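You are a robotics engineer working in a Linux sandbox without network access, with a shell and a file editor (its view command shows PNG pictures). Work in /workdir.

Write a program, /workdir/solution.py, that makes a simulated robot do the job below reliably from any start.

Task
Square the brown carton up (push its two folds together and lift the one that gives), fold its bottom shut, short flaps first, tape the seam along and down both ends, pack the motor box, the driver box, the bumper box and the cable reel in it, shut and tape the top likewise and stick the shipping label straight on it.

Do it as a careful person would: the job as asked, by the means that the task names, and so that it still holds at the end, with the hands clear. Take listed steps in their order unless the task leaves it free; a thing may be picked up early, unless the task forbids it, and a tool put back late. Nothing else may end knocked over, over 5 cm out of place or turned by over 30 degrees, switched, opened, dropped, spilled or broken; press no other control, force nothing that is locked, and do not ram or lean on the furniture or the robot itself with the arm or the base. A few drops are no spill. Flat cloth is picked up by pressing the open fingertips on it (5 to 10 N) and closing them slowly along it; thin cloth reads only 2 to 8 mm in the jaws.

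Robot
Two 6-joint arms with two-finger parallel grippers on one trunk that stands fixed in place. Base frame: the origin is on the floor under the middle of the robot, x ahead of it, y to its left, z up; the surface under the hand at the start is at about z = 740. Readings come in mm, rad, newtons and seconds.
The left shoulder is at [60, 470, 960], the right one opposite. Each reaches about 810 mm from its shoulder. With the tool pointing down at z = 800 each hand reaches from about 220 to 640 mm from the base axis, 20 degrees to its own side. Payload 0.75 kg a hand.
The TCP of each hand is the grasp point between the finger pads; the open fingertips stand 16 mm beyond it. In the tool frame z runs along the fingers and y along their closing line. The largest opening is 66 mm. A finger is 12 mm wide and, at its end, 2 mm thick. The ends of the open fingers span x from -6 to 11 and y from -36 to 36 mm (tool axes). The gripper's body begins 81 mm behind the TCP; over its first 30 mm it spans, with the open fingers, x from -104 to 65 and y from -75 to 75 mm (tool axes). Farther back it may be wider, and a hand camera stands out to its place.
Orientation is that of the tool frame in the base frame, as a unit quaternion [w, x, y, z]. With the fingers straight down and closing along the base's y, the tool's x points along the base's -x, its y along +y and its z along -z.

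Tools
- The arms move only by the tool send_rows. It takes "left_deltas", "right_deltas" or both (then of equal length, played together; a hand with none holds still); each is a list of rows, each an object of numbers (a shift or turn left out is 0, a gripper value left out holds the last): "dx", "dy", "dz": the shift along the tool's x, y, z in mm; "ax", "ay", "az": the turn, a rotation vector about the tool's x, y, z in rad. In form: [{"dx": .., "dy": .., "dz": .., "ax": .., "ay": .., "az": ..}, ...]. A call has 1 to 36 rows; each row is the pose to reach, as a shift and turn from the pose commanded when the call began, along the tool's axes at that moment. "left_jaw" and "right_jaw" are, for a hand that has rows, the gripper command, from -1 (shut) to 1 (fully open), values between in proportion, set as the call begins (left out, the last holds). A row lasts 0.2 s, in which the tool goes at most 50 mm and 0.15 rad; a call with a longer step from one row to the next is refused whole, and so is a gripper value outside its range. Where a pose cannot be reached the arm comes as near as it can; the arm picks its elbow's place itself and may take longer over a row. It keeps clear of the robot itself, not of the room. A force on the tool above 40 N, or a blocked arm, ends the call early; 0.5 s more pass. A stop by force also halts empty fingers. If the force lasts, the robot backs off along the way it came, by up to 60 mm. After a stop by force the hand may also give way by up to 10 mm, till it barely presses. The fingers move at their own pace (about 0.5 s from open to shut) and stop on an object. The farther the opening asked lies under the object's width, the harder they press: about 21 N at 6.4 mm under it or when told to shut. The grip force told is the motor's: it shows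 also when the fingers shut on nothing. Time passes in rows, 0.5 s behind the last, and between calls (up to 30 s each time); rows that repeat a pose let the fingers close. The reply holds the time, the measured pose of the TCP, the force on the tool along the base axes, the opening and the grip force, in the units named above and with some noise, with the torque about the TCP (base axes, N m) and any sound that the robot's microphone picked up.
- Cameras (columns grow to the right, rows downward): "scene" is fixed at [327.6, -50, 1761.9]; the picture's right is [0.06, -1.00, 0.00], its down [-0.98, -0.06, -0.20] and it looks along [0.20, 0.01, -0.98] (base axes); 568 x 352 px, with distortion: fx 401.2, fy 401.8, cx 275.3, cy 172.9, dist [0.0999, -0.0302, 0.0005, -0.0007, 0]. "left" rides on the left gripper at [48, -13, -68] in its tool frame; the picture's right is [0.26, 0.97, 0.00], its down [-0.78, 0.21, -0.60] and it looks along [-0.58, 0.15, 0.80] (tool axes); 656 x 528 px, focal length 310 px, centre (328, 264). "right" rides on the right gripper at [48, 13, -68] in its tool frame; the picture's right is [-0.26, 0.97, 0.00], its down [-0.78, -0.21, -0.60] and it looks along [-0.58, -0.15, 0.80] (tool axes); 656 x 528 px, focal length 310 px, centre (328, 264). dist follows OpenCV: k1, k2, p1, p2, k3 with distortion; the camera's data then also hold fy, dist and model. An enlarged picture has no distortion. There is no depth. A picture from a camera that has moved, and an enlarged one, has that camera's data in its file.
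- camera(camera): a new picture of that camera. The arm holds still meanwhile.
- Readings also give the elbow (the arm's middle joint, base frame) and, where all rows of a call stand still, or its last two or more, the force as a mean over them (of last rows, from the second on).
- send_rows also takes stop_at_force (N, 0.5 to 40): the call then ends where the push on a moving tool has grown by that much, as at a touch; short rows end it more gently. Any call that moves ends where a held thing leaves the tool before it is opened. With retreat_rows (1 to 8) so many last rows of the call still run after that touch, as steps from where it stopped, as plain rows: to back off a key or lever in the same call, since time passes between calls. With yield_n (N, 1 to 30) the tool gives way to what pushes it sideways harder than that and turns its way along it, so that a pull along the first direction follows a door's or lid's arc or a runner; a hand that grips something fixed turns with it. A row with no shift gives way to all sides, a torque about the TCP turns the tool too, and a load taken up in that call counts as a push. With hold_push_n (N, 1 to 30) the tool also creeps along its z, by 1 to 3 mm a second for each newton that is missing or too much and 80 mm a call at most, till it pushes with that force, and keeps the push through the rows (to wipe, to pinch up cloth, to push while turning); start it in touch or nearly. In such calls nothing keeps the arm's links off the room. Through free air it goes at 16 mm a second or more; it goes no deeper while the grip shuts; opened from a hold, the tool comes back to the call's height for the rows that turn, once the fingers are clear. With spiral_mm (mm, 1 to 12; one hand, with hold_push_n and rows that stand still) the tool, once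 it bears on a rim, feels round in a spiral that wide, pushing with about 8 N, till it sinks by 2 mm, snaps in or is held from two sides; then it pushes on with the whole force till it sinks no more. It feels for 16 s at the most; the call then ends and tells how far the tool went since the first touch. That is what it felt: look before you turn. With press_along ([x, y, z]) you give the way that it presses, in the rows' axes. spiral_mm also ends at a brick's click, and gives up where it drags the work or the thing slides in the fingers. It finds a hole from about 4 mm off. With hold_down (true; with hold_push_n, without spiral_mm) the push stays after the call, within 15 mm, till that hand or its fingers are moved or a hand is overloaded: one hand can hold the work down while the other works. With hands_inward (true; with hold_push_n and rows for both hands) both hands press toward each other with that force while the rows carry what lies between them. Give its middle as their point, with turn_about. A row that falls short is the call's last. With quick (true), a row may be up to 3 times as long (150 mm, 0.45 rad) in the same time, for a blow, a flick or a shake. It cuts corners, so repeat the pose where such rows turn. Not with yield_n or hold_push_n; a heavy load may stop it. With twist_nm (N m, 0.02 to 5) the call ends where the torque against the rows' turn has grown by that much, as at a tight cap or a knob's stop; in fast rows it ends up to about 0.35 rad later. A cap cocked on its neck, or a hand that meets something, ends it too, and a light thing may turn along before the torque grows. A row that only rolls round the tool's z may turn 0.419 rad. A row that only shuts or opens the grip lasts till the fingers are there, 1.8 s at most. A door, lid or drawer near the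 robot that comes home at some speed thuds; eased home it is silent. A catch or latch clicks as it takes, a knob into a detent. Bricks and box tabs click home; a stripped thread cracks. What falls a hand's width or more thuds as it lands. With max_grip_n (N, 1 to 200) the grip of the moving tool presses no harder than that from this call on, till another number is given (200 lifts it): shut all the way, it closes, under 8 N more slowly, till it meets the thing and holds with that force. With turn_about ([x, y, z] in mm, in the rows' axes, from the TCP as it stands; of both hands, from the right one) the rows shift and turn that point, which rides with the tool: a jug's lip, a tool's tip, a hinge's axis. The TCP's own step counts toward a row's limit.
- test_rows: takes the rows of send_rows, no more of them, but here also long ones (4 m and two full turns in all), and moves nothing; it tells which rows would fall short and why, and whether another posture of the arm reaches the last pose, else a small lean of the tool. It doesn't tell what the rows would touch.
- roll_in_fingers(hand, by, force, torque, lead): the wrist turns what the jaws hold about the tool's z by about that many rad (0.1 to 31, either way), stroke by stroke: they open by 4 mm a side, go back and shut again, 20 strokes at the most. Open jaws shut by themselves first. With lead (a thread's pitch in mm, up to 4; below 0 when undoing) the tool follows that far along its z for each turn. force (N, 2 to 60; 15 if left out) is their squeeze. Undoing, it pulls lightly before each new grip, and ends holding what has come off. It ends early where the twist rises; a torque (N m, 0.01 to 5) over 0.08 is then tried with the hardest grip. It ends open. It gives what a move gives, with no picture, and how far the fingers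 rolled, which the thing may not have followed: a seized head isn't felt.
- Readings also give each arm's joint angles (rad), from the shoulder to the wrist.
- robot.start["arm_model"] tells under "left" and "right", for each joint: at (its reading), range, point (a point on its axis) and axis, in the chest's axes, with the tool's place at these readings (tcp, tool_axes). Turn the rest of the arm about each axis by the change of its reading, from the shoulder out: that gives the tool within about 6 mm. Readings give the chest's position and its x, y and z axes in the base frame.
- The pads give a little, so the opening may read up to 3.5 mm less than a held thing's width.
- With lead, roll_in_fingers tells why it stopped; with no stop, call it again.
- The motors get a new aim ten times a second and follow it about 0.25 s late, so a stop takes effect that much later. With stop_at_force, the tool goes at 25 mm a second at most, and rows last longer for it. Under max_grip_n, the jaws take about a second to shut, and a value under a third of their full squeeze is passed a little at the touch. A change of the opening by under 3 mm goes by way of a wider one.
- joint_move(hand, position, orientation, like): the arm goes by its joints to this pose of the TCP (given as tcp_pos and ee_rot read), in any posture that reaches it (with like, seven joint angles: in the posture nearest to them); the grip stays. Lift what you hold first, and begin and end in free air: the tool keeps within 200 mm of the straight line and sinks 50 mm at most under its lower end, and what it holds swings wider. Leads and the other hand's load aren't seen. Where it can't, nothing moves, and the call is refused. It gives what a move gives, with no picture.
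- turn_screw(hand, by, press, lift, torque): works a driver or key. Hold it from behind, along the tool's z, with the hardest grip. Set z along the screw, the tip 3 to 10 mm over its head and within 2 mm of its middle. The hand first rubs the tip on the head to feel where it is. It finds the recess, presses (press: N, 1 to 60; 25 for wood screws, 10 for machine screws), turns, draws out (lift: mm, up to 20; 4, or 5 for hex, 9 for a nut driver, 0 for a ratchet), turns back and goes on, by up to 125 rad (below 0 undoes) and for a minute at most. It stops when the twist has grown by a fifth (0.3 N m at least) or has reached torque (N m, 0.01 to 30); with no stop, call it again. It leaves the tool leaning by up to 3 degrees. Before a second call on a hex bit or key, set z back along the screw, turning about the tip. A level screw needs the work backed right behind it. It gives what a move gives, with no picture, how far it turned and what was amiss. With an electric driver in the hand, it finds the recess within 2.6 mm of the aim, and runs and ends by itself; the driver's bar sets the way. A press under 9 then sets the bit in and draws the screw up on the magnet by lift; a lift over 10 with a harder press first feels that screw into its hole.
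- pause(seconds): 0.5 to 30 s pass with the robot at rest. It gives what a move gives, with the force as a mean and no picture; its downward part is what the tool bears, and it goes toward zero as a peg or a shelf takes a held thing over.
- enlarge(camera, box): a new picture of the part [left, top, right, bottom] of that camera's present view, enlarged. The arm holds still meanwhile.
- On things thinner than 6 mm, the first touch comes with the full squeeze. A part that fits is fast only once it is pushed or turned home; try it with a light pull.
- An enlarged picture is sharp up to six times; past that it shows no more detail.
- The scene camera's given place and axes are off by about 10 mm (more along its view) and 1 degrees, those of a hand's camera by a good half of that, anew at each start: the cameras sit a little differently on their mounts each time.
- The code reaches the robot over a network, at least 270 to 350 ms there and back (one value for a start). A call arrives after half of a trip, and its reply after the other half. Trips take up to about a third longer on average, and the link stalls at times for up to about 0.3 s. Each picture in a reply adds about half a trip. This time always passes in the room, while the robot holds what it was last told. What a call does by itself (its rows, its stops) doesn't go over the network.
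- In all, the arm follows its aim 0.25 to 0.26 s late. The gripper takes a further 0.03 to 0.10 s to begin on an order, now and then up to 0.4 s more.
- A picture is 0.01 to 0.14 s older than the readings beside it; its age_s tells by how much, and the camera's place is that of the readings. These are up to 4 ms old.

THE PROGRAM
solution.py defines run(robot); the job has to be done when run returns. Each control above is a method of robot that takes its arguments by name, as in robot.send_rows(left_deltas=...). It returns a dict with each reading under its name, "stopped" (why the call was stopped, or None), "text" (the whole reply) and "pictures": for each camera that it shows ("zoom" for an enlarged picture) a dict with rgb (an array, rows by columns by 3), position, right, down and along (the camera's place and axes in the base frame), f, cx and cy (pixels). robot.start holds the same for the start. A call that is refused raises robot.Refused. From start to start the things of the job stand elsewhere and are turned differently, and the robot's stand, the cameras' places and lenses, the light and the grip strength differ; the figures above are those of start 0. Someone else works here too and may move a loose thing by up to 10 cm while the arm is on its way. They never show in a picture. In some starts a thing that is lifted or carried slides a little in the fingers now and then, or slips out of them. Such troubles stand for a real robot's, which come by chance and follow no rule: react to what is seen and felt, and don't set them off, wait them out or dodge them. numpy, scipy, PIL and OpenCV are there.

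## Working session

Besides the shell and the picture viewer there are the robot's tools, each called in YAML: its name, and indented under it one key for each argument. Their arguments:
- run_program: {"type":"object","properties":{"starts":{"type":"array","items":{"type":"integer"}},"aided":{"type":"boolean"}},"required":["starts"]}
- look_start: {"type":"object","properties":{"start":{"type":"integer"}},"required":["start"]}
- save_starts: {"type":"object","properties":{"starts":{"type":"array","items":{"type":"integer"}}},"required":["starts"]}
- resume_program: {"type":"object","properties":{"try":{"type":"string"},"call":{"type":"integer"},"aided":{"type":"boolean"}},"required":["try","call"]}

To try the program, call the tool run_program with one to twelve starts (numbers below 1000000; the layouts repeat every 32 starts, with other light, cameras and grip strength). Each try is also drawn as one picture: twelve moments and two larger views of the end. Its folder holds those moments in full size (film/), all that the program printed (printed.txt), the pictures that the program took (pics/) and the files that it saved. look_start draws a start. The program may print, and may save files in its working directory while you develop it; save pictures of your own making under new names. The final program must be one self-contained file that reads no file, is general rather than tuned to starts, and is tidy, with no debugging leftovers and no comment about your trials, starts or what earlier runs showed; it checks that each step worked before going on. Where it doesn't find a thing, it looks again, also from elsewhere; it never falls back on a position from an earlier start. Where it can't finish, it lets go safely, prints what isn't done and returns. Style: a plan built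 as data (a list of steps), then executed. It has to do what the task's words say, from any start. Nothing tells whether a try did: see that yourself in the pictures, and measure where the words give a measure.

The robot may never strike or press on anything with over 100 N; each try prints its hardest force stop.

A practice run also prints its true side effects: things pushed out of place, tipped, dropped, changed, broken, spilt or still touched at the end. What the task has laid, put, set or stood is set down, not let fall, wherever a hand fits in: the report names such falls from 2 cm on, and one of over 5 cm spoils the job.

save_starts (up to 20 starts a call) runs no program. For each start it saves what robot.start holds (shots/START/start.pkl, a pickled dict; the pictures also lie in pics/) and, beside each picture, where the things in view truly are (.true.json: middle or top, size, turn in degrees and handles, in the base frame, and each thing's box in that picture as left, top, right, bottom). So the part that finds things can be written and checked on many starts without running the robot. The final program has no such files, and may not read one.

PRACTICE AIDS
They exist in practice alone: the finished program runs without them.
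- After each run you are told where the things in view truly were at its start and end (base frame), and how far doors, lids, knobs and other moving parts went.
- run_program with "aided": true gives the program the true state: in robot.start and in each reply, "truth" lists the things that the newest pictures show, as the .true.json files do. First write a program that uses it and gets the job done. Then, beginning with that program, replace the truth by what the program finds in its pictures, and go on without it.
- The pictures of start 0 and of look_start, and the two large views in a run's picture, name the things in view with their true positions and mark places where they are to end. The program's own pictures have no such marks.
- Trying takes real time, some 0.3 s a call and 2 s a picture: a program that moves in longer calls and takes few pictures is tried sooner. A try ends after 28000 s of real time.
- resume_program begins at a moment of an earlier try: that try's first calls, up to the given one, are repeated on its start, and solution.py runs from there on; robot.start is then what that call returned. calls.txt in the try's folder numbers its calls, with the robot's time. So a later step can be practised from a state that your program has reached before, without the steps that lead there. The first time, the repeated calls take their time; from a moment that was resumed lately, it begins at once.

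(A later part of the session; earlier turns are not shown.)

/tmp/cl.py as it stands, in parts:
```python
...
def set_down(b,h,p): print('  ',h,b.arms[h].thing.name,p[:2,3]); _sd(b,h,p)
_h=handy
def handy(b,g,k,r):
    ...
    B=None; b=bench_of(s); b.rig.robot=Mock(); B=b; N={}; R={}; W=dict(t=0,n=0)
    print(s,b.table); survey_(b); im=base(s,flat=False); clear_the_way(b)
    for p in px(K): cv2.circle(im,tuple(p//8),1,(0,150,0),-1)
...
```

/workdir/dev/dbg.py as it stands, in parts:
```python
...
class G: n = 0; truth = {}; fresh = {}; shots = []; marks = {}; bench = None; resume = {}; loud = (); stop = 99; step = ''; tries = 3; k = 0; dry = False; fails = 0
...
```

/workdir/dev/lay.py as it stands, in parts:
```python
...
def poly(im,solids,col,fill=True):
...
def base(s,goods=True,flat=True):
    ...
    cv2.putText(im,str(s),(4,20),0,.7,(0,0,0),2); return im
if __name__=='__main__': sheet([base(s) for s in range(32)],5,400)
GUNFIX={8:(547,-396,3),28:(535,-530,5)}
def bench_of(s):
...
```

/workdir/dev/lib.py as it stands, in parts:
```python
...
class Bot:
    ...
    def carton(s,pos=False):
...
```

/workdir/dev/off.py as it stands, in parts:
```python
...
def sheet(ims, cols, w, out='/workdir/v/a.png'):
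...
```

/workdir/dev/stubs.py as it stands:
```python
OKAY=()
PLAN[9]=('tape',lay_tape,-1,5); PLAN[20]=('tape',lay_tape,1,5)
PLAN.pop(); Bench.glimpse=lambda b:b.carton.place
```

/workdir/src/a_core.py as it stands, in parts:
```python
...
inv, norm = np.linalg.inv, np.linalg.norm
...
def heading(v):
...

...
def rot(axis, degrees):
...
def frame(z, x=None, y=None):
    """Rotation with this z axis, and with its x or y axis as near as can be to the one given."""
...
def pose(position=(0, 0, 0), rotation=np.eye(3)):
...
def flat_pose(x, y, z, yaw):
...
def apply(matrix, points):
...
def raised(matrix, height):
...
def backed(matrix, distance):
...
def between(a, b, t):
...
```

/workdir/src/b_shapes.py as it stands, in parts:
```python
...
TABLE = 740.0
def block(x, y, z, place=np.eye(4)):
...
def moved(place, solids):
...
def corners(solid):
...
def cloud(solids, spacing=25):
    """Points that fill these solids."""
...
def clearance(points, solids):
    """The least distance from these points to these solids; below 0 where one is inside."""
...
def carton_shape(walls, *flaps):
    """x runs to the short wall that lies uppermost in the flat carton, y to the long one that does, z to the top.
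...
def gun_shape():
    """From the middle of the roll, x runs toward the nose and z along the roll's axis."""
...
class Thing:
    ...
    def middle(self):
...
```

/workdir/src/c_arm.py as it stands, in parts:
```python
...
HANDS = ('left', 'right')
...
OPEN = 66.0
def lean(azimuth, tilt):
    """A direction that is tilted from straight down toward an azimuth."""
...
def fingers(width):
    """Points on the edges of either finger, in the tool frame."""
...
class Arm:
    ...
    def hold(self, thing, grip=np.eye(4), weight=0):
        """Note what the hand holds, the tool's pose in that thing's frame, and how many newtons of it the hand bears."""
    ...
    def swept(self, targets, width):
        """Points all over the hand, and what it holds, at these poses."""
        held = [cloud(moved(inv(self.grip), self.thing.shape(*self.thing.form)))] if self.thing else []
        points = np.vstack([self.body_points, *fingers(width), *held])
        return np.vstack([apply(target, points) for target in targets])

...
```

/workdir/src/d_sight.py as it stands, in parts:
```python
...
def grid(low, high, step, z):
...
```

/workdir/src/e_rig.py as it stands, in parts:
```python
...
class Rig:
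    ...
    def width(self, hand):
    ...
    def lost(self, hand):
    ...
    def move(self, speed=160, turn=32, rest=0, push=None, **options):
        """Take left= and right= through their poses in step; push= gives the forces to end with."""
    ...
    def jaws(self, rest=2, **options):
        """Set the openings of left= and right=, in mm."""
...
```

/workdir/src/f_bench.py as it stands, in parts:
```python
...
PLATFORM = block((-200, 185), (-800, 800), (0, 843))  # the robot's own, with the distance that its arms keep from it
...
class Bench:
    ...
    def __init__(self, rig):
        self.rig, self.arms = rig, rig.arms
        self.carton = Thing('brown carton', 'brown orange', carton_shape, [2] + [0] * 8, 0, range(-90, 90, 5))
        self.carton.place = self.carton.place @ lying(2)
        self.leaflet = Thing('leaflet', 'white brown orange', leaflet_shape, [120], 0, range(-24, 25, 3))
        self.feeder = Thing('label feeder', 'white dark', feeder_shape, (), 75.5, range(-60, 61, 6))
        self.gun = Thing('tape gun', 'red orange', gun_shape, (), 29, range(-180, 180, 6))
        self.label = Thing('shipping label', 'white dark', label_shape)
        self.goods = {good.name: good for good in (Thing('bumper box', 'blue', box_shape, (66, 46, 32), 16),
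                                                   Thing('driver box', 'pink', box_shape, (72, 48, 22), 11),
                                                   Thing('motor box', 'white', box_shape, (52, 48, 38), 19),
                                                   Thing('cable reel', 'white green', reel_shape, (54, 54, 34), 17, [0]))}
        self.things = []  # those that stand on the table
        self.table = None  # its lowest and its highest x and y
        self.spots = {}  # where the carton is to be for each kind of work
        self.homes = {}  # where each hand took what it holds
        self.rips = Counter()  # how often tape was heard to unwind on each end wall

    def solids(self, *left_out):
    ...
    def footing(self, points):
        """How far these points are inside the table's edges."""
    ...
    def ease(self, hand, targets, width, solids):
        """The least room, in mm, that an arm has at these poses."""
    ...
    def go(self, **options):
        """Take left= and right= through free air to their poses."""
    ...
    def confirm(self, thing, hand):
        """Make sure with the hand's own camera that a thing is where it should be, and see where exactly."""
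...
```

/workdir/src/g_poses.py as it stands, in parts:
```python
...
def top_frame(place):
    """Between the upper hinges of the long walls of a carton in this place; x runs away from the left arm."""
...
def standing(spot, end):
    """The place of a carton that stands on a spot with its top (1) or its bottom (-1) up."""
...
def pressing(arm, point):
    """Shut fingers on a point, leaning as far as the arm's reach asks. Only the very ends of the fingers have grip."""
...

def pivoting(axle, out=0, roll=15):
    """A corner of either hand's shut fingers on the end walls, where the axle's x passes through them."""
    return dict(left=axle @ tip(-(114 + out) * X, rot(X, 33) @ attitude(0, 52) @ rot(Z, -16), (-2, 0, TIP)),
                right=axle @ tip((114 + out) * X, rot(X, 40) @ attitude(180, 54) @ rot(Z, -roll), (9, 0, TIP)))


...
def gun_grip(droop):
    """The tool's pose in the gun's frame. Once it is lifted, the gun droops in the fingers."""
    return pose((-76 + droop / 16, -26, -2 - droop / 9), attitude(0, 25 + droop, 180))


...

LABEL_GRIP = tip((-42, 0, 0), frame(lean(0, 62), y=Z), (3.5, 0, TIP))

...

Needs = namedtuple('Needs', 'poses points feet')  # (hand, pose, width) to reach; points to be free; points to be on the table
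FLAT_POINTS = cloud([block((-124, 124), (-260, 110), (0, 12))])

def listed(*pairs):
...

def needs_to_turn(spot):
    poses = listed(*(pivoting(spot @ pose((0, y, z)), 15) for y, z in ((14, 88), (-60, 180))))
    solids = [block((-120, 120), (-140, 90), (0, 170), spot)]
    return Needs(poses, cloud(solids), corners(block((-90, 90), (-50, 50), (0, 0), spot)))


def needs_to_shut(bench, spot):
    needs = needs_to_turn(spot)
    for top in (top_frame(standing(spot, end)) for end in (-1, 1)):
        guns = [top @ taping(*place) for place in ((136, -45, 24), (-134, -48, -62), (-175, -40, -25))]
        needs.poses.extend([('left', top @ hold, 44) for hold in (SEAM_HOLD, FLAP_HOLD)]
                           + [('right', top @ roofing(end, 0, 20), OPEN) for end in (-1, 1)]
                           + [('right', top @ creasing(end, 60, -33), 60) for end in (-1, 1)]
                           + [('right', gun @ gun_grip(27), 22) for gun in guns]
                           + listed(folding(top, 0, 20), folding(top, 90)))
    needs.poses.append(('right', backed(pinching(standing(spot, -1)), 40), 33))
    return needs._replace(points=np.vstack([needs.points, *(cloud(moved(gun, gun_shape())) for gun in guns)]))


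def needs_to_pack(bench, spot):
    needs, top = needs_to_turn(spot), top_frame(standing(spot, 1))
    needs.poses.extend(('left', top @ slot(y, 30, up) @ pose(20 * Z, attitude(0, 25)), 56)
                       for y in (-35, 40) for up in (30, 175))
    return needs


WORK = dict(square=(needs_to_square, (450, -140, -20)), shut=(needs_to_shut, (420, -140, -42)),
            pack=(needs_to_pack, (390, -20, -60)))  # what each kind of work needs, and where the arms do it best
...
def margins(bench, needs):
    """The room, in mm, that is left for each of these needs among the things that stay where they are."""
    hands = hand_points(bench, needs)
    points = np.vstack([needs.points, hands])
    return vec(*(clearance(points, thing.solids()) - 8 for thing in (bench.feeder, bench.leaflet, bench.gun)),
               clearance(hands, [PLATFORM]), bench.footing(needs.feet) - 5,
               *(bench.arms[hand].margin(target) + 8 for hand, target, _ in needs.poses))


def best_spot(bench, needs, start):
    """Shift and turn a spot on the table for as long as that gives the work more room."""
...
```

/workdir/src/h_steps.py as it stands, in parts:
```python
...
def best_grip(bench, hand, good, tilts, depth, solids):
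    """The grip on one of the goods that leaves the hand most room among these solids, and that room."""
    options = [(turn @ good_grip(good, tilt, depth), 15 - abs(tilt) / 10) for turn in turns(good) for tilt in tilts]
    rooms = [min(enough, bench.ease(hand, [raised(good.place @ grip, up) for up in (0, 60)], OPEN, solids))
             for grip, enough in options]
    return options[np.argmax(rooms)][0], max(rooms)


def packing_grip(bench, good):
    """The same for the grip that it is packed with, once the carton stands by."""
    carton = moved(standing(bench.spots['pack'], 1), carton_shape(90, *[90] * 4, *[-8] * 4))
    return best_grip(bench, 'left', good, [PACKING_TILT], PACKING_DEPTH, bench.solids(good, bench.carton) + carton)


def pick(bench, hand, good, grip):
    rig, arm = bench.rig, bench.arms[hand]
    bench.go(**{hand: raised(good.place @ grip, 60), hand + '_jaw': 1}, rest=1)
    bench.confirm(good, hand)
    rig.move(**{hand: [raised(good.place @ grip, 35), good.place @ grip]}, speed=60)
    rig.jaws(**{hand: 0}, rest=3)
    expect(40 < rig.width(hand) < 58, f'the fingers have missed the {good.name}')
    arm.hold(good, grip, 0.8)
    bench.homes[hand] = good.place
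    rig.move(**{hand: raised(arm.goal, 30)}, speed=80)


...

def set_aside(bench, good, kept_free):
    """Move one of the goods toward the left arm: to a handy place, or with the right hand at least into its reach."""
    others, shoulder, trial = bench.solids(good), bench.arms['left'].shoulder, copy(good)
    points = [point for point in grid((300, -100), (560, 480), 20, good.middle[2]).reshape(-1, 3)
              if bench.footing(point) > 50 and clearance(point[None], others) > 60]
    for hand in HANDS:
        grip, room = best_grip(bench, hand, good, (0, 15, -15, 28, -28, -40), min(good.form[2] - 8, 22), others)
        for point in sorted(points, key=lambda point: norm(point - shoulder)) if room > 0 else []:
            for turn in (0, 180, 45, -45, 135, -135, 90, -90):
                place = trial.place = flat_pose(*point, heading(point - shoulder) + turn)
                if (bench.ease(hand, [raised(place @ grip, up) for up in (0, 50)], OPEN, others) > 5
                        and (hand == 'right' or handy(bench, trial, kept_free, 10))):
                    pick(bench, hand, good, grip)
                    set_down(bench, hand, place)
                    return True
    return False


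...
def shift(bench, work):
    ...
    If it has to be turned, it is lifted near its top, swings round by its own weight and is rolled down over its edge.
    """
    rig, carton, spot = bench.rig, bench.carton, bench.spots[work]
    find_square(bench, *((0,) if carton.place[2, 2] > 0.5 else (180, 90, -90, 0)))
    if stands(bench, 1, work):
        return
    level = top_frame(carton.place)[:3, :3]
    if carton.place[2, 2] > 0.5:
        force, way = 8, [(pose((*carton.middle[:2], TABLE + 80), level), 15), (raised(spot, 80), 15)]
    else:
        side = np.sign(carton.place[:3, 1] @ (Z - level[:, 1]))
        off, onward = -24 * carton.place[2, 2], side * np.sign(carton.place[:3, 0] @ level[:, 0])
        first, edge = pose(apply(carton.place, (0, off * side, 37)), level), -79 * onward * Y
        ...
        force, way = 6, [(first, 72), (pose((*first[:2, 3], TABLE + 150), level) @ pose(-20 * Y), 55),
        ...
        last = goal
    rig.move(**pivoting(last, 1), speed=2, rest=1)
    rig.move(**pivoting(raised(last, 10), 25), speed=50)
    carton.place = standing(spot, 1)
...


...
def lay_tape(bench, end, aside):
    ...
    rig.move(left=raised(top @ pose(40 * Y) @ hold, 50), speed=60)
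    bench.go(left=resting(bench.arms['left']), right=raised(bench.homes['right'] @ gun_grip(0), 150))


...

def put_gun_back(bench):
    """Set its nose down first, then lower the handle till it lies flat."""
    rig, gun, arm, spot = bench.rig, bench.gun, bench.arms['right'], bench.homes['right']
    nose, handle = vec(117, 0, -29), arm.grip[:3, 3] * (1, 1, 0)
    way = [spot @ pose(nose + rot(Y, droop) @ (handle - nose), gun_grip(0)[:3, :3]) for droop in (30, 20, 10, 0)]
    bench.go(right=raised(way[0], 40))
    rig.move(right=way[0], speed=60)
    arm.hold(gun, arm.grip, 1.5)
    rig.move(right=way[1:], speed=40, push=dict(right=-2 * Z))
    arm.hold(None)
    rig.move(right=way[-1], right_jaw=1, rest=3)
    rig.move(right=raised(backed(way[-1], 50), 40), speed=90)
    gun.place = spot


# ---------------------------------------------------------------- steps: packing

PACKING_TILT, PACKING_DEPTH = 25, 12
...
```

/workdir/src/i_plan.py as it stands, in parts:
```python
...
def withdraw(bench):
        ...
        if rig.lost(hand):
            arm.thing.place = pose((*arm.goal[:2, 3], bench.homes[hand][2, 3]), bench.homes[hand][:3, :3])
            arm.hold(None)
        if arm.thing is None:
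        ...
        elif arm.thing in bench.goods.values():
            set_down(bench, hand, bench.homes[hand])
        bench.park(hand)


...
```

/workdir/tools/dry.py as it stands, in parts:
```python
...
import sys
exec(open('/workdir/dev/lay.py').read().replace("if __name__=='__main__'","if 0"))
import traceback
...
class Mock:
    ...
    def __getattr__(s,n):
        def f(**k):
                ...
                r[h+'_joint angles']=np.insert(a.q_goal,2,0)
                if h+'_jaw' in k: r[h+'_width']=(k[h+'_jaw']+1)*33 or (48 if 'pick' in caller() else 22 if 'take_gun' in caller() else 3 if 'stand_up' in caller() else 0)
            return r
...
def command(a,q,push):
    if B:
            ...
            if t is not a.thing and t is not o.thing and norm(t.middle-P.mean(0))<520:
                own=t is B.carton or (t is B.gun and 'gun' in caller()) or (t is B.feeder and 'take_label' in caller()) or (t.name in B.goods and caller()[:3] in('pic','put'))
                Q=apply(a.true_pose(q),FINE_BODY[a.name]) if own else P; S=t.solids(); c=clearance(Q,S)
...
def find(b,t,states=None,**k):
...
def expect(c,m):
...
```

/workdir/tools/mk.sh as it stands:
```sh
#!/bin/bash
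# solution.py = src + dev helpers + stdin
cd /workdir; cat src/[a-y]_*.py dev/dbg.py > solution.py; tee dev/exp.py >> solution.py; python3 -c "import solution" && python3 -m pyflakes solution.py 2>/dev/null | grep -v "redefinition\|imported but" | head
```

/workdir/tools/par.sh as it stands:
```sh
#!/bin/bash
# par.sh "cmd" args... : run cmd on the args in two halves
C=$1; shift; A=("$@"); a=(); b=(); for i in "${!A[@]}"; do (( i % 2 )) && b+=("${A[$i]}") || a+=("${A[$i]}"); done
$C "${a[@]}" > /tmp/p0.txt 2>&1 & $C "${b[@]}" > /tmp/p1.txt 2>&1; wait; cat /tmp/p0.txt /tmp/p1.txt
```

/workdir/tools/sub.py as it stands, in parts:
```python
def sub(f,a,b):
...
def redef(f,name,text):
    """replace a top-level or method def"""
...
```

View /workdir/v/a.png

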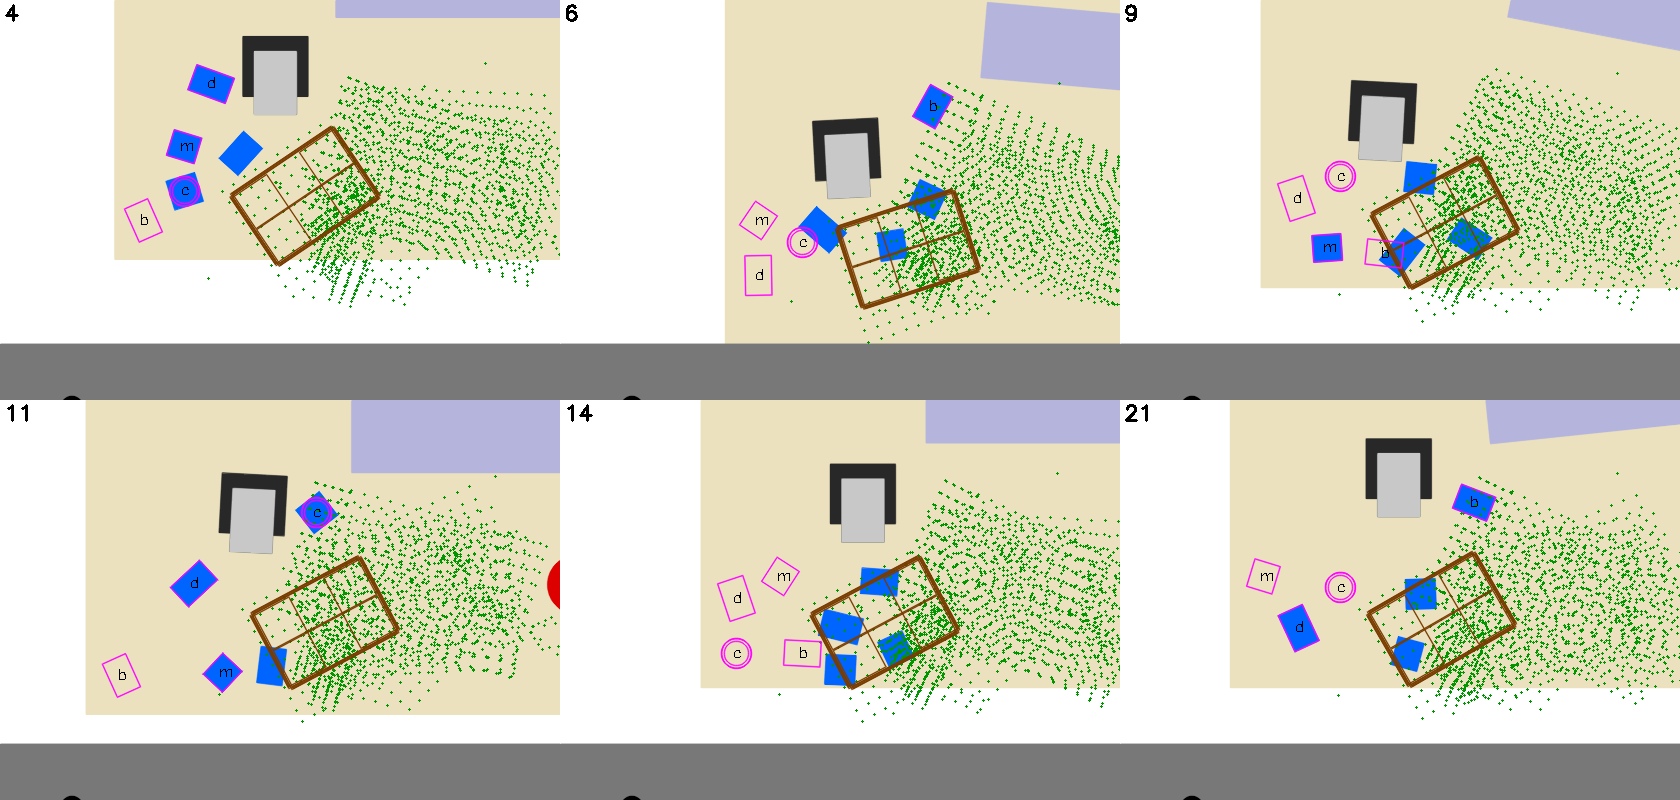

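```bash
cd /workdir && python3 - <<'E'
exec(open('tools/sub.py').read())
redef('h','set_aside','''
def draw_near(bench, good):
    """Draw one of the goods toward the robot under a fingertip, which reaches farther than a grip."""
    def merit(hand, way):
        swept = np.vstack([cloud(good.solids()) + point - way[0] for point in way[1:]])
        room = min(bench.ease(hand, [pressing(bench.arms[hand], point) for point in way], 0, others), clearance(swept, others))
        return min(room + 8, 20 - norm(way[-1] - bench.arms[hand].shoulder) / 100, bench.footing(swept))

    rig, others, top = bench.rig, bench.solids(good), good.middle + good.form[2] / 2 * Z
    ways = [np.linspace(top, top + 90 * lean(azimuth, 90), 4) for azimuth in range(120, 241, 15)]
    hand, way = max(itertools.product(HANDS, ways), key=lambda option: merit(*option))
    if merit(hand, way) < 0:
        return False
    poses, press = [pressing(bench.arms[hand], point) for point in way], {hand: -3.5 * Z}
    bench.go(**{hand: raised(poses[0], 40), hand + '_jaw': -1}, rest=1)
    rig.move(**{hand: raised(poses[0], 8)}, speed=60)
    rig.move(**{hand: raised(poses[0], 3)}, speed=8, push=press)
    rig.move(**{hand: [raised(target, 3) for target in poses]}, speed=40, push=press, rest=1)
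    rig.move(**{hand: raised(poses[-1], 40)}, speed=60)
    good.place = pose(way[-1] - way[0]) @ good.place
    return True


def set_aside(bench, good, kept_free):
    """Move one of the goods toward the left arm: to a handy place, or else at least nearer."""
    others, shoulder, trial = bench.solids(good), bench.arms['left'].shoulder, copy(good)
    for hand in HANDS:
        grip, room = best_grip(bench, hand, good, (0, 15, -15, 28, -28, 40, -40, 48), min(good.form[2] - 8, 22), others)
        if room > 0:
            break
    else:
        return draw_near(bench, good)
    points = [point for point in grid((300, -100), (700, 480), 20, good.middle[2]).reshape(-1, 3)
              if bench.footing(point) > 50 and clearance(point[None], others) > 60
              and (hand == 'left' or norm(point - shoulder) < norm(good.middle - shoulder) - 30)]
    for point in sorted(points, key=lambda point: norm(point - shoulder)):
        for turn in (0, 180, 45, -45, 135, -135, 90, -90):
            place = trial.place = flat_pose(*point, heading(point - shoulder) + turn)
            if (bench.ease(hand, [raised(place @ grip, up) for up in (0, 25, 50)], OPEN, others) > 5
                    and (hand == 'right' or handy(bench, trial, kept_free, 10))):
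                pick(bench, hand, good, grip)
                set_down(bench, hand, place)
                return True
    return False
''')
sub('h',"for up in (0, 60)], OPEN, solids))","for up in (0, 30, 60)], OPEN, solids))")
E
sed -i 's/^_h=handy/_dn=draw_near\ndef draw_near(b,g): p=g.middle[:2]; r=_dn(b,g); print(" DRAW",g.name,p,g.middle[:2],r); return r\n_h=handy/; s/flat=False/flat=True/' /tmp/cl.py
time python3 /tmp/cl.py 4 6 9 11 14 21 | awk '{printf "%s;", $0} /reel -?[0-9]+ -?[0-9]+$/{print ""}' | tr -s ' ' | cut -c1-500
```

```text
4 (array([ 330., -808.]), array([1000., 392.])); left bumper box [400. 340.]; DRAW driver box [648. 217.] [603. 294.9] True; bumper box 126 12; driver box 138 12; motor box 74 12; cable reel 42 12;
6 (array([ 174., -900.]), array([1000., 300.])); left driver box [300. 240.]; left motor box [400. 240.]; left cable reel [360. 160.]; DRAW bumper box [607. -77.] [ 520.1 -100.3] True; right bumper box [300. 80.]; left bumper box [500. 240.]; bumper box 140 12; driver box 61 12; motor box 96 12; cable reel 32 10;
9 (array([ 278., -856.]), array([1000., 344.])); left driver box [440. 280.]; left cable reel [480. 200.]; left bumper box [560. 280.]; bumper box 151 12; driver box 88 12; motor box 57 12; cable reel 47 12;
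11 (array([ 230., -756.]), array([1000., 444.])); left bumper box [300. 380.]; DRAW cable reel [596. 25.] [518.1 70. ] True; left cable reel [340. 300.]; bumper box 150 12; driver box 72 12; motor box 32 12; cable reel 104 12;
14 (array([ 278., -856.]), array([1000., 344.])); left cable reel [340. 280.]; left driver box [440. 280.]; left motor box [480. 200.]; left bumper box [560. 280.]; bumper box 149 12; driver box 88 10; motor box 44 12; cable reel 90 12;
21 (array([ 278., -800.]), array([1000., 400.])); left motor box [480. 340.]; left cable reel [460. 200.]; DRAW bumper box [614. -43.] [527.1 -19.7] True; right bumper box [340. 120.]; left bumper box [540. 260.]; bumper box 119 12; driver box 91 12; motor box 161 12; cable reel 26 12;
real	0m32.924s
user	0m31.854s
sys	0m0.143s
```

```bash
cd /workdir && cat > /tmp/m.py <<'E'
exec(open('/workdir/dev/lay.py').read().replace("if __name__=='__main__'","if 0"))
def px(p): p=np.asarray(p); return np.int32(np.column_stack([(400-p[:,1])*.55,(800-p[:,0])*.55])*8)
def canvas(): return np.full((400,560,3),255,np.uint8)
ims=[]
for s,w in ((18,'shut'),(2,'shut'),(5,'shut')):
    b=bench_of(s); sp=best_spot(b,*WORK[w]); n=WORK[w][0](b,sp); print(s,np.round(margins(b,n)).astype(int).tolist())
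    print([round(clearance(b.arms[h].swept([t],wd),[PLATFORM])) for h,t,wd in n.poses]); print([round(clearance(b.arms[h].swept([t],wd),b.leaflet.solids())) for h,t,wd in n.poses])
    im=base(s,flat=False,goods=False)
    for p in px(n.points): cv2.circle(im,tuple(p//8),1,(0,150,0),-1)
    poly(im,moved(standing(sp,1),carton_shape(90,*[90]*4,*[0]*4)),(120,60,0),False)
    poly(im,moved(b.feeder.place@pose(-32*X)@LABEL_GRIP,b.arms['left'].body),(0,0,255),False)
    ims.append(im)
sheet(ims,3,560)
E
python3 /tmp/m.py
```

```text
18 [92, 16, 74, 0, 53, 67, 66, 81, 103, 56, 20, 102, 110, 77, 73, 103, 27, 77, 61, 50, 58, 43, 39, 28, 82, 91, 57, 52, 88, 34, 105, 51, 43, 40, 45, 92]
[0, 265, 59, 226, 118, 211, 191, 289, 119, 207, 338, 88, 193, 233, 139, 146, 131, 69, 181, 131, 248, 79, 184, 301, 14, 123, 191, 71, 108, 77, 185]
[315, 24, 397, 117, 310, 203, 364, 215, 279, 178, 157, 456, 455, 266, 366, 292, 284, 277, 166, 327, 178, 252, 142, 120, 426, 418, 229, 329, 258, 247, 365]
2 [34, 52, 154, 13, 89, 76, 31, 84, 78, 65, 26, 99, 89, 78, 83, 54, 72, 105, 58, 75, 54, 62, 48, 34, 96, 87, 59, 64, 77, 65, 90, 51, 65, 46, 58, 103]
[13, 323, 59, 295, 130, 224, 203, 325, 137, 246, 394, 88, 197, 243, 164, 163, 157, 86, 196, 142, 287, 105, 227, 363, 14, 127, 203, 108, 126, 116, 214]
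[382, 60, 456, 148, 367, 264, 420, 257, 337, 225, 189, 528, 518, 326, 407, 347, 330, 339, 227, 383, 220, 313, 193, 152, 500, 482, 289, 370, 317, 293, 414]
5 [39, 20, 131, 11, 120, 66, 52, 81, 97, 56, 18, 96, 100, 80, 78, 95, 28, 73, 59, 56, 59, 48, 39, 27, 89, 92, 61, 59, 93, 35, 101, 52, 49, 41, 47, 93]
[11, 294, 59, 258, 130, 227, 204, 310, 134, 231, 364, 88, 199, 247, 150, 161, 146, 86, 200, 143, 271, 101, 211, 330, 14, 128, 207, 91, 126, 100, 201]
[321, 28, 402, 120, 315, 210, 369, 219, 284, 183, 161, 473, 464, 271, 371, 297, 288, 282, 173, 332, 182, 258, 147, 124, 443, 428, 234, 334, 263, 251, 369]
```

View /workdir/v/a.png

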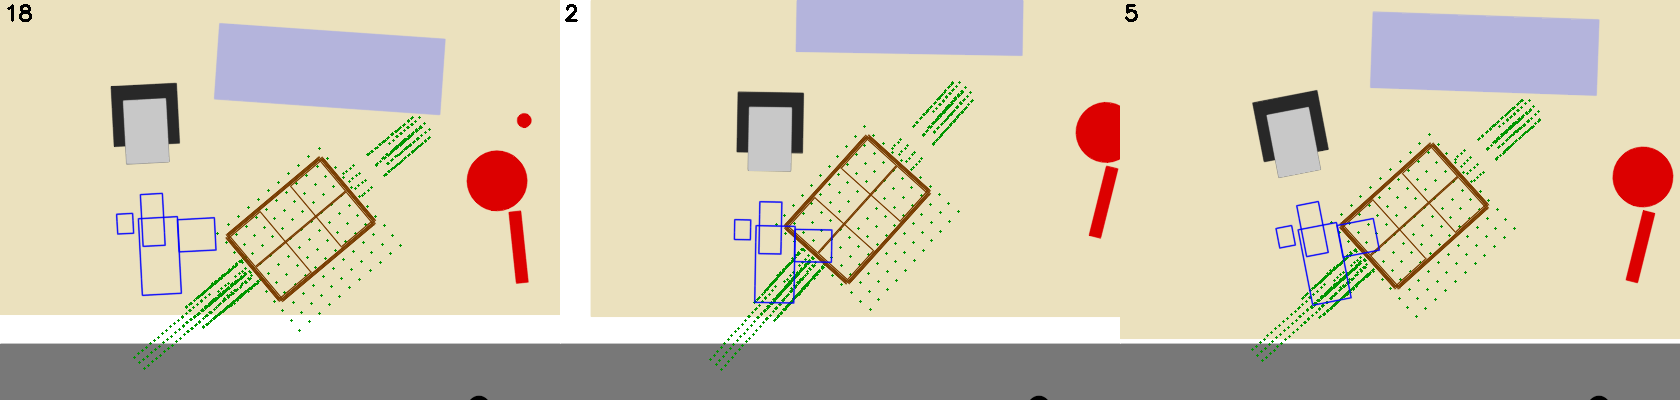

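```bash
cd /workdir && python3 - <<'E'
exec(open('tools/sub.py').read())
sub('g',"""Needs = namedtuple('Needs', 'poses points feet')  # (hand, pose, width) to reach; points to be free; points to be on the table
""","""# (hand, pose, width) to reach; points to be free; points to be on the table; further distances to be kept
Needs = namedtuple('Needs', 'poses points feet distances', defaults=[()])
""")
sub('g',"pivoting(spot @ pose((0, y, z)), 15) for y, z in ((14, 88), (-60, 180))","pivoting(spot @ pose((0, y, z)), 15) for y, z in ((24, 86), (-24, 86), (-70, 150))")
sub('g',"""    return needs._replace(points=np.vstack([needs.points, *(cloud(moved(gun, gun_shape())) for gun in guns)]))""",
"""    at_feeder = bench.arms['left'].swept([bench.feeder.place @ pose(-32 * X) @ LABEL_GRIP], 23)
    return needs._replace(points=np.vstack([needs.points, *(cloud(moved(gun, gun_shape())) for gun in guns)]),
                          distances=[clearance(at_feeder, [block((-114, 114), (-79, 79), (0, 100), spot)])])""")
sub('g',"bench.footing(needs.feet) - 5,\n","bench.footing(needs.feet) - 5, *needs.distances,\n")
sub('h',"""    carton = moved(standing(bench.spots['pack'], 1), carton_shape(90, *[90] * 4, *[-8] * 4))
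    return best_grip(bench, 'left', good, [PACKING_TILT], PACKING_DEPTH, bench.solids(good, bench.carton) + carton)""",
"""    carton = block((-117, 117), (-82, 82), (0, 174), bench.spots['pack'])
    return best_grip(bench, 'left', good, [PACKING_TILT], PACKING_DEPTH, [carton, *bench.solids(good, bench.carton)])""")
redef('h','ways_to','')
redef('h','take_gun','''
def way_to_gun(bench, place):
    """Poses before, on and over the gun's handle. The hand is twisted and steepened only as far as room asks."""
    twists = [flat_pose(-76, -26, 0, turn) @ pose((76, 26, 0)) for turn in (0, 4, -4, 8, -8, 12, -12, 16, -16)]
    grips = [place @ twist @ gun_grip(droop) for twist in twists for droop in (0, -10, -20, 12)]
    return max(([backed(grip, 80), grip, raised(grip, 120)] for grip in grips),
               key=lambda way: min(2, bench.ease('right', [*way, between(*way[:2], 0.5)], OPEN, bench.solids(bench.gun))))


def take_gun(bench):
    rig, gun, arm = bench.rig, bench.gun, bench.arms['right']
    bench.find(gun)
    bench.go(right=way_to_gun(bench, gun.place)[0], right_jaw=1, rest=1)
    bench.confirm(gun, 'right')
    _, down, up = way_to_gun(bench, gun.place)
    rig.move(right=down, speed=60)
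    rig.jaws(right=0, rest=4)
    expect(17 < rig.width('right') < 26, 'the fingers have missed the handle')
    arm.hold(gun, gun_grip(27), 3)
    bench.homes.setdefault(gun.name, gun.place)
    rig.move(right=up, speed=45, rest=3)
    expect(not rig.lost('right'), 'the tape gun has slipped out of the fingers')
''')
sub('g',"-2 - droop / 9)","-2 - max(droop, 0) / 9)")
redef('h','put_gun_back','''
def put_gun_back(bench):
    """Set its nose down first, then lower the handle till it lies flat."""
    rig, gun, arm = bench.rig, bench.gun, bench.arms['right']
    home = bench.homes[gun.name]
    back, down, _ = way_to_gun(bench, home)
    handle = down[:3, 3] - apply(home, (117, 0, -29))
    way = [pose(rot(home[:3, 1], droop) @ handle - handle) @ down for droop in (36, 27, 18, 9, 0)]
    bench.go(right=raised(way[0], 30))
    rig.move(right=way[0], speed=60)
    arm.hold(gun, arm.grip, 1.5)
    rig.move(right=way[1:], speed=40, push=dict(right=-3 * Z))
    arm.hold(None)
    rig.move(right=down, right_jaw=1, rest=3)
    rig.move(right=back, speed=90)
    gun.place = home
''')
sub('h',"raised(bench.homes['right'] @ gun_grip(0), 150))","raised(way_to_gun(bench, bench.homes[bench.gun.name])[1], 150))")
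sub('h',"bench.homes[hand] = good.place","bench.homes[good.name] = good.place")
sub('f',"# where each hand took what it holds","# where each thing was taken from")
sub('i',"""            arm.thing.place = pose((*arm.goal[:2, 3], bench.homes[hand][2, 3]), bench.homes[hand][:3, :3])
""","""            home = bench.homes[arm.thing.name]
            arm.thing.place = pose((*arm.goal[:2, 3], home[2, 3]), home[:3, :3])
""")
sub('i',"set_down(bench, hand, bench.homes[hand])","set_down(bench, hand, bench.homes[arm.thing.name])")
E
time tools/par.sh "python3 tools/dry.py" $(seq 0 31) > /tmp/dry.txt;  sort -n /tmp/dry.txt | grep -v ']] $' | cut -c1-420
```

```text
1 t=794 n=243 [[444, -110, -43], [432, 40, -58]] l.fing-feeder0@pick:85 0.27
2 t=827 n=250 [[420, -152, -42], [378, -20, -68]] l.wrist-carton5@take_label:501 -0.17; l.wrist-carton5@take_label:502 -0.17
3 t=819 n=248 [[432, -116, -46], [414, 16, -62]] l.fing-feeder0@set_down:101 0.29
4 t=814 n=243 [[444, -122, -43], [444, 46, -56]] l.fing-box0@draw_near:125 -2.1; l.fing-box0@draw_near:126 -2.1
6 t=919 n=280 [[414, -134, -48], [390, -2, -66]] r.fing-box0@draw_near:124 1.9; r.fing-box0@draw_near:125 -3.1; r.fing-box0@draw_near:126 -3.1
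11 t=837 n=250 [[438, -116, -46], [420, 28, -59]] r.fing-reel0@draw_near:124 1.8; r.fing-reel0@draw_near:125 -0.73; r.fing-reel2@draw_near:125 -1.7; r.fing-reel2@draw_near:126 -1.7; l.fing-feeder0@pick:80 0.79
18 t=783 n=237 [[438, -116, -46], [414, 16, -62]] r.back-leaflet0@shift:294 -0.94; r.back-leaflet0@shift:296 1.3; r.back-leaflet0@shift:297 -1; r.back-leaflet0@fold_short_flap:322 -0.11
21 t=886 n=268 [[438, -128, -43], [432, 40, -58]] r.fing-box0@draw_near:124 1.8; r.fing-box0@draw_near:125 -3.2; r.fing-box0@draw_near:126 -3.2
26 t=802 n=246 [[438, -122, -43], [432, 40, -58]] l.fing-feeder0@pick:85 0.27
31 t=807 n=247 [[438, -128, -43], [390, -14, -68]] l.fing-feeder0@pick:85 0.27
real	6m56.181s
user	12m22.588s
sys	0m2.401s
```

```bash
cd /workdir && cat > /tmp/m.py <<'E'
exec(open('/workdir/dev/lay.py').read().replace("if __name__=='__main__'","if 0"))
b=bench_of(18)
P=standing(flat_pose(400,-140,740,-48),-1); level=top_frame(P)[:3,:3]; side=np.sign(P[:3,1]@(Z-level[:,1])); off=-24*P[2,2]; print(level.T@(apply(P,(0,off*side,37))-(400,-140,740)), side*np.sign(P[:3,0]@level[:,0]))
for sp in ((384,-146,-50),(396,-140,-52),(390,-140,-56),(400,-128,-54)):
  S=flat_pose(*sp[:2],740,sp[2]); o=[]
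  for y,z,out,roll in ((24,87,12,72),(24,107,22,72),(-24,87,12,72),(-24,107,22,72),(0,80,12,15),(0,90,25,15),(-67,134,0,15)):
    p=pivoting(S@pose((0,y,z)),out,roll); o.append((round(clearance(b.arms['left'].swept([p['left']],0),[PLATFORM])),round(clearance(b.arms['right'].swept([p['right']],0),b.leaflet.solids()))))
  print(sp,o)
E
python3 /tmp/m.py
```

```text
[  0. -24.  87.] 1.0
(384, -146, -50) [(0, 62), (12, 65), (-17, 91), (-8, 95), (-8, 30), (-7, 27), (13, 107)]
(396, -140, -52) [(16, 57), (21, 61), (-8, 88), (-1, 92), (-3, 27), (-1, 24), (13, 104)]
(390, -140, -56) [(19, 72), (23, 76), (-8, 105), (0, 109), (-1, 44), (1, 43), (13, 124)]
(400, -128, -54) [(24, 59), (26, 63), (-5, 91), (4, 95), (5, 30), (2, 28), (13, 108)]
```

```bash
cd /workdir && python3 - <<'E'
exec(open('tools/sub.py').read())
redef('g','needs_to_turn','''
def needs_to_turn(spot, *axles):
    poses = listed(*(pivoting(spot @ pose((0, y, z)), 15, roll) for y, z, roll in ((0, 84, 55), *axles)))
    solids = [block((-120, 120), (-140, 90), (0, 170), spot)]
    return Needs(poses, cloud(solids), corners(block((-90, 90), (-50, 50), (0, 0), spot)))
''')
sub('g',"    needs = needs_to_turn(spot)\n","    needs = needs_to_turn(spot, (-24, 87, 72))\n")
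sub('g',"needs, top = needs_to_turn(spot),","needs, top = needs_to_turn(spot, (-67, 150, 15), (24, 86, 15)),")
sub('g',"def pivoting(axle, out=0, roll=15):","def pivoting(axle, out, roll):")
sub('g',"frame(lean(0, 62), y=Z)","frame(lean(0, 59), y=Z)")
sub('h',"[(pose((*carton.middle[:2], TABLE + 80), level), 15), (raised(spot, 80), 15)]","[(pose((*carton.middle[:2], TABLE + 82), level), 55), (raised(spot, 82), 55)]")
sub('h',"pivoting(last, 1), speed=2","pivoting(last, 1, roll), speed=2")
sub('h',"pivoting(raised(last, 10), 25), speed=50","pivoting(raised(last, 10), 25, roll), speed=50")
sub('h',"for up in (0, 30, 60)], OPEN, solids))","for up in (0, 12, 35, 60)], OPEN, solids))")
sub('h',"for up in (0, 25, 50)], OPEN, others)","for up in (0, 12, 35, 50)], OPEN, others)")
sub('c',"""        points = np.vstack([self.body_points, *fingers(width), *held])""","""        points = np.vstack([self.body_points, *fingers(width), *((f[4:] + f[:-4]) / 2 for f in fingers(width)), *held])""")
E
sed -i "s/in('pic','put')/in('pic','put','dra')/" tools/dry.py
tools/mk.sh <<'E'
G.tries=5
E
(tools/par.sh "python3 tools/dry.py" $(seq 0 31) > /tmp/dry.txt 2>&1 &)
```

```text
(no output)
```

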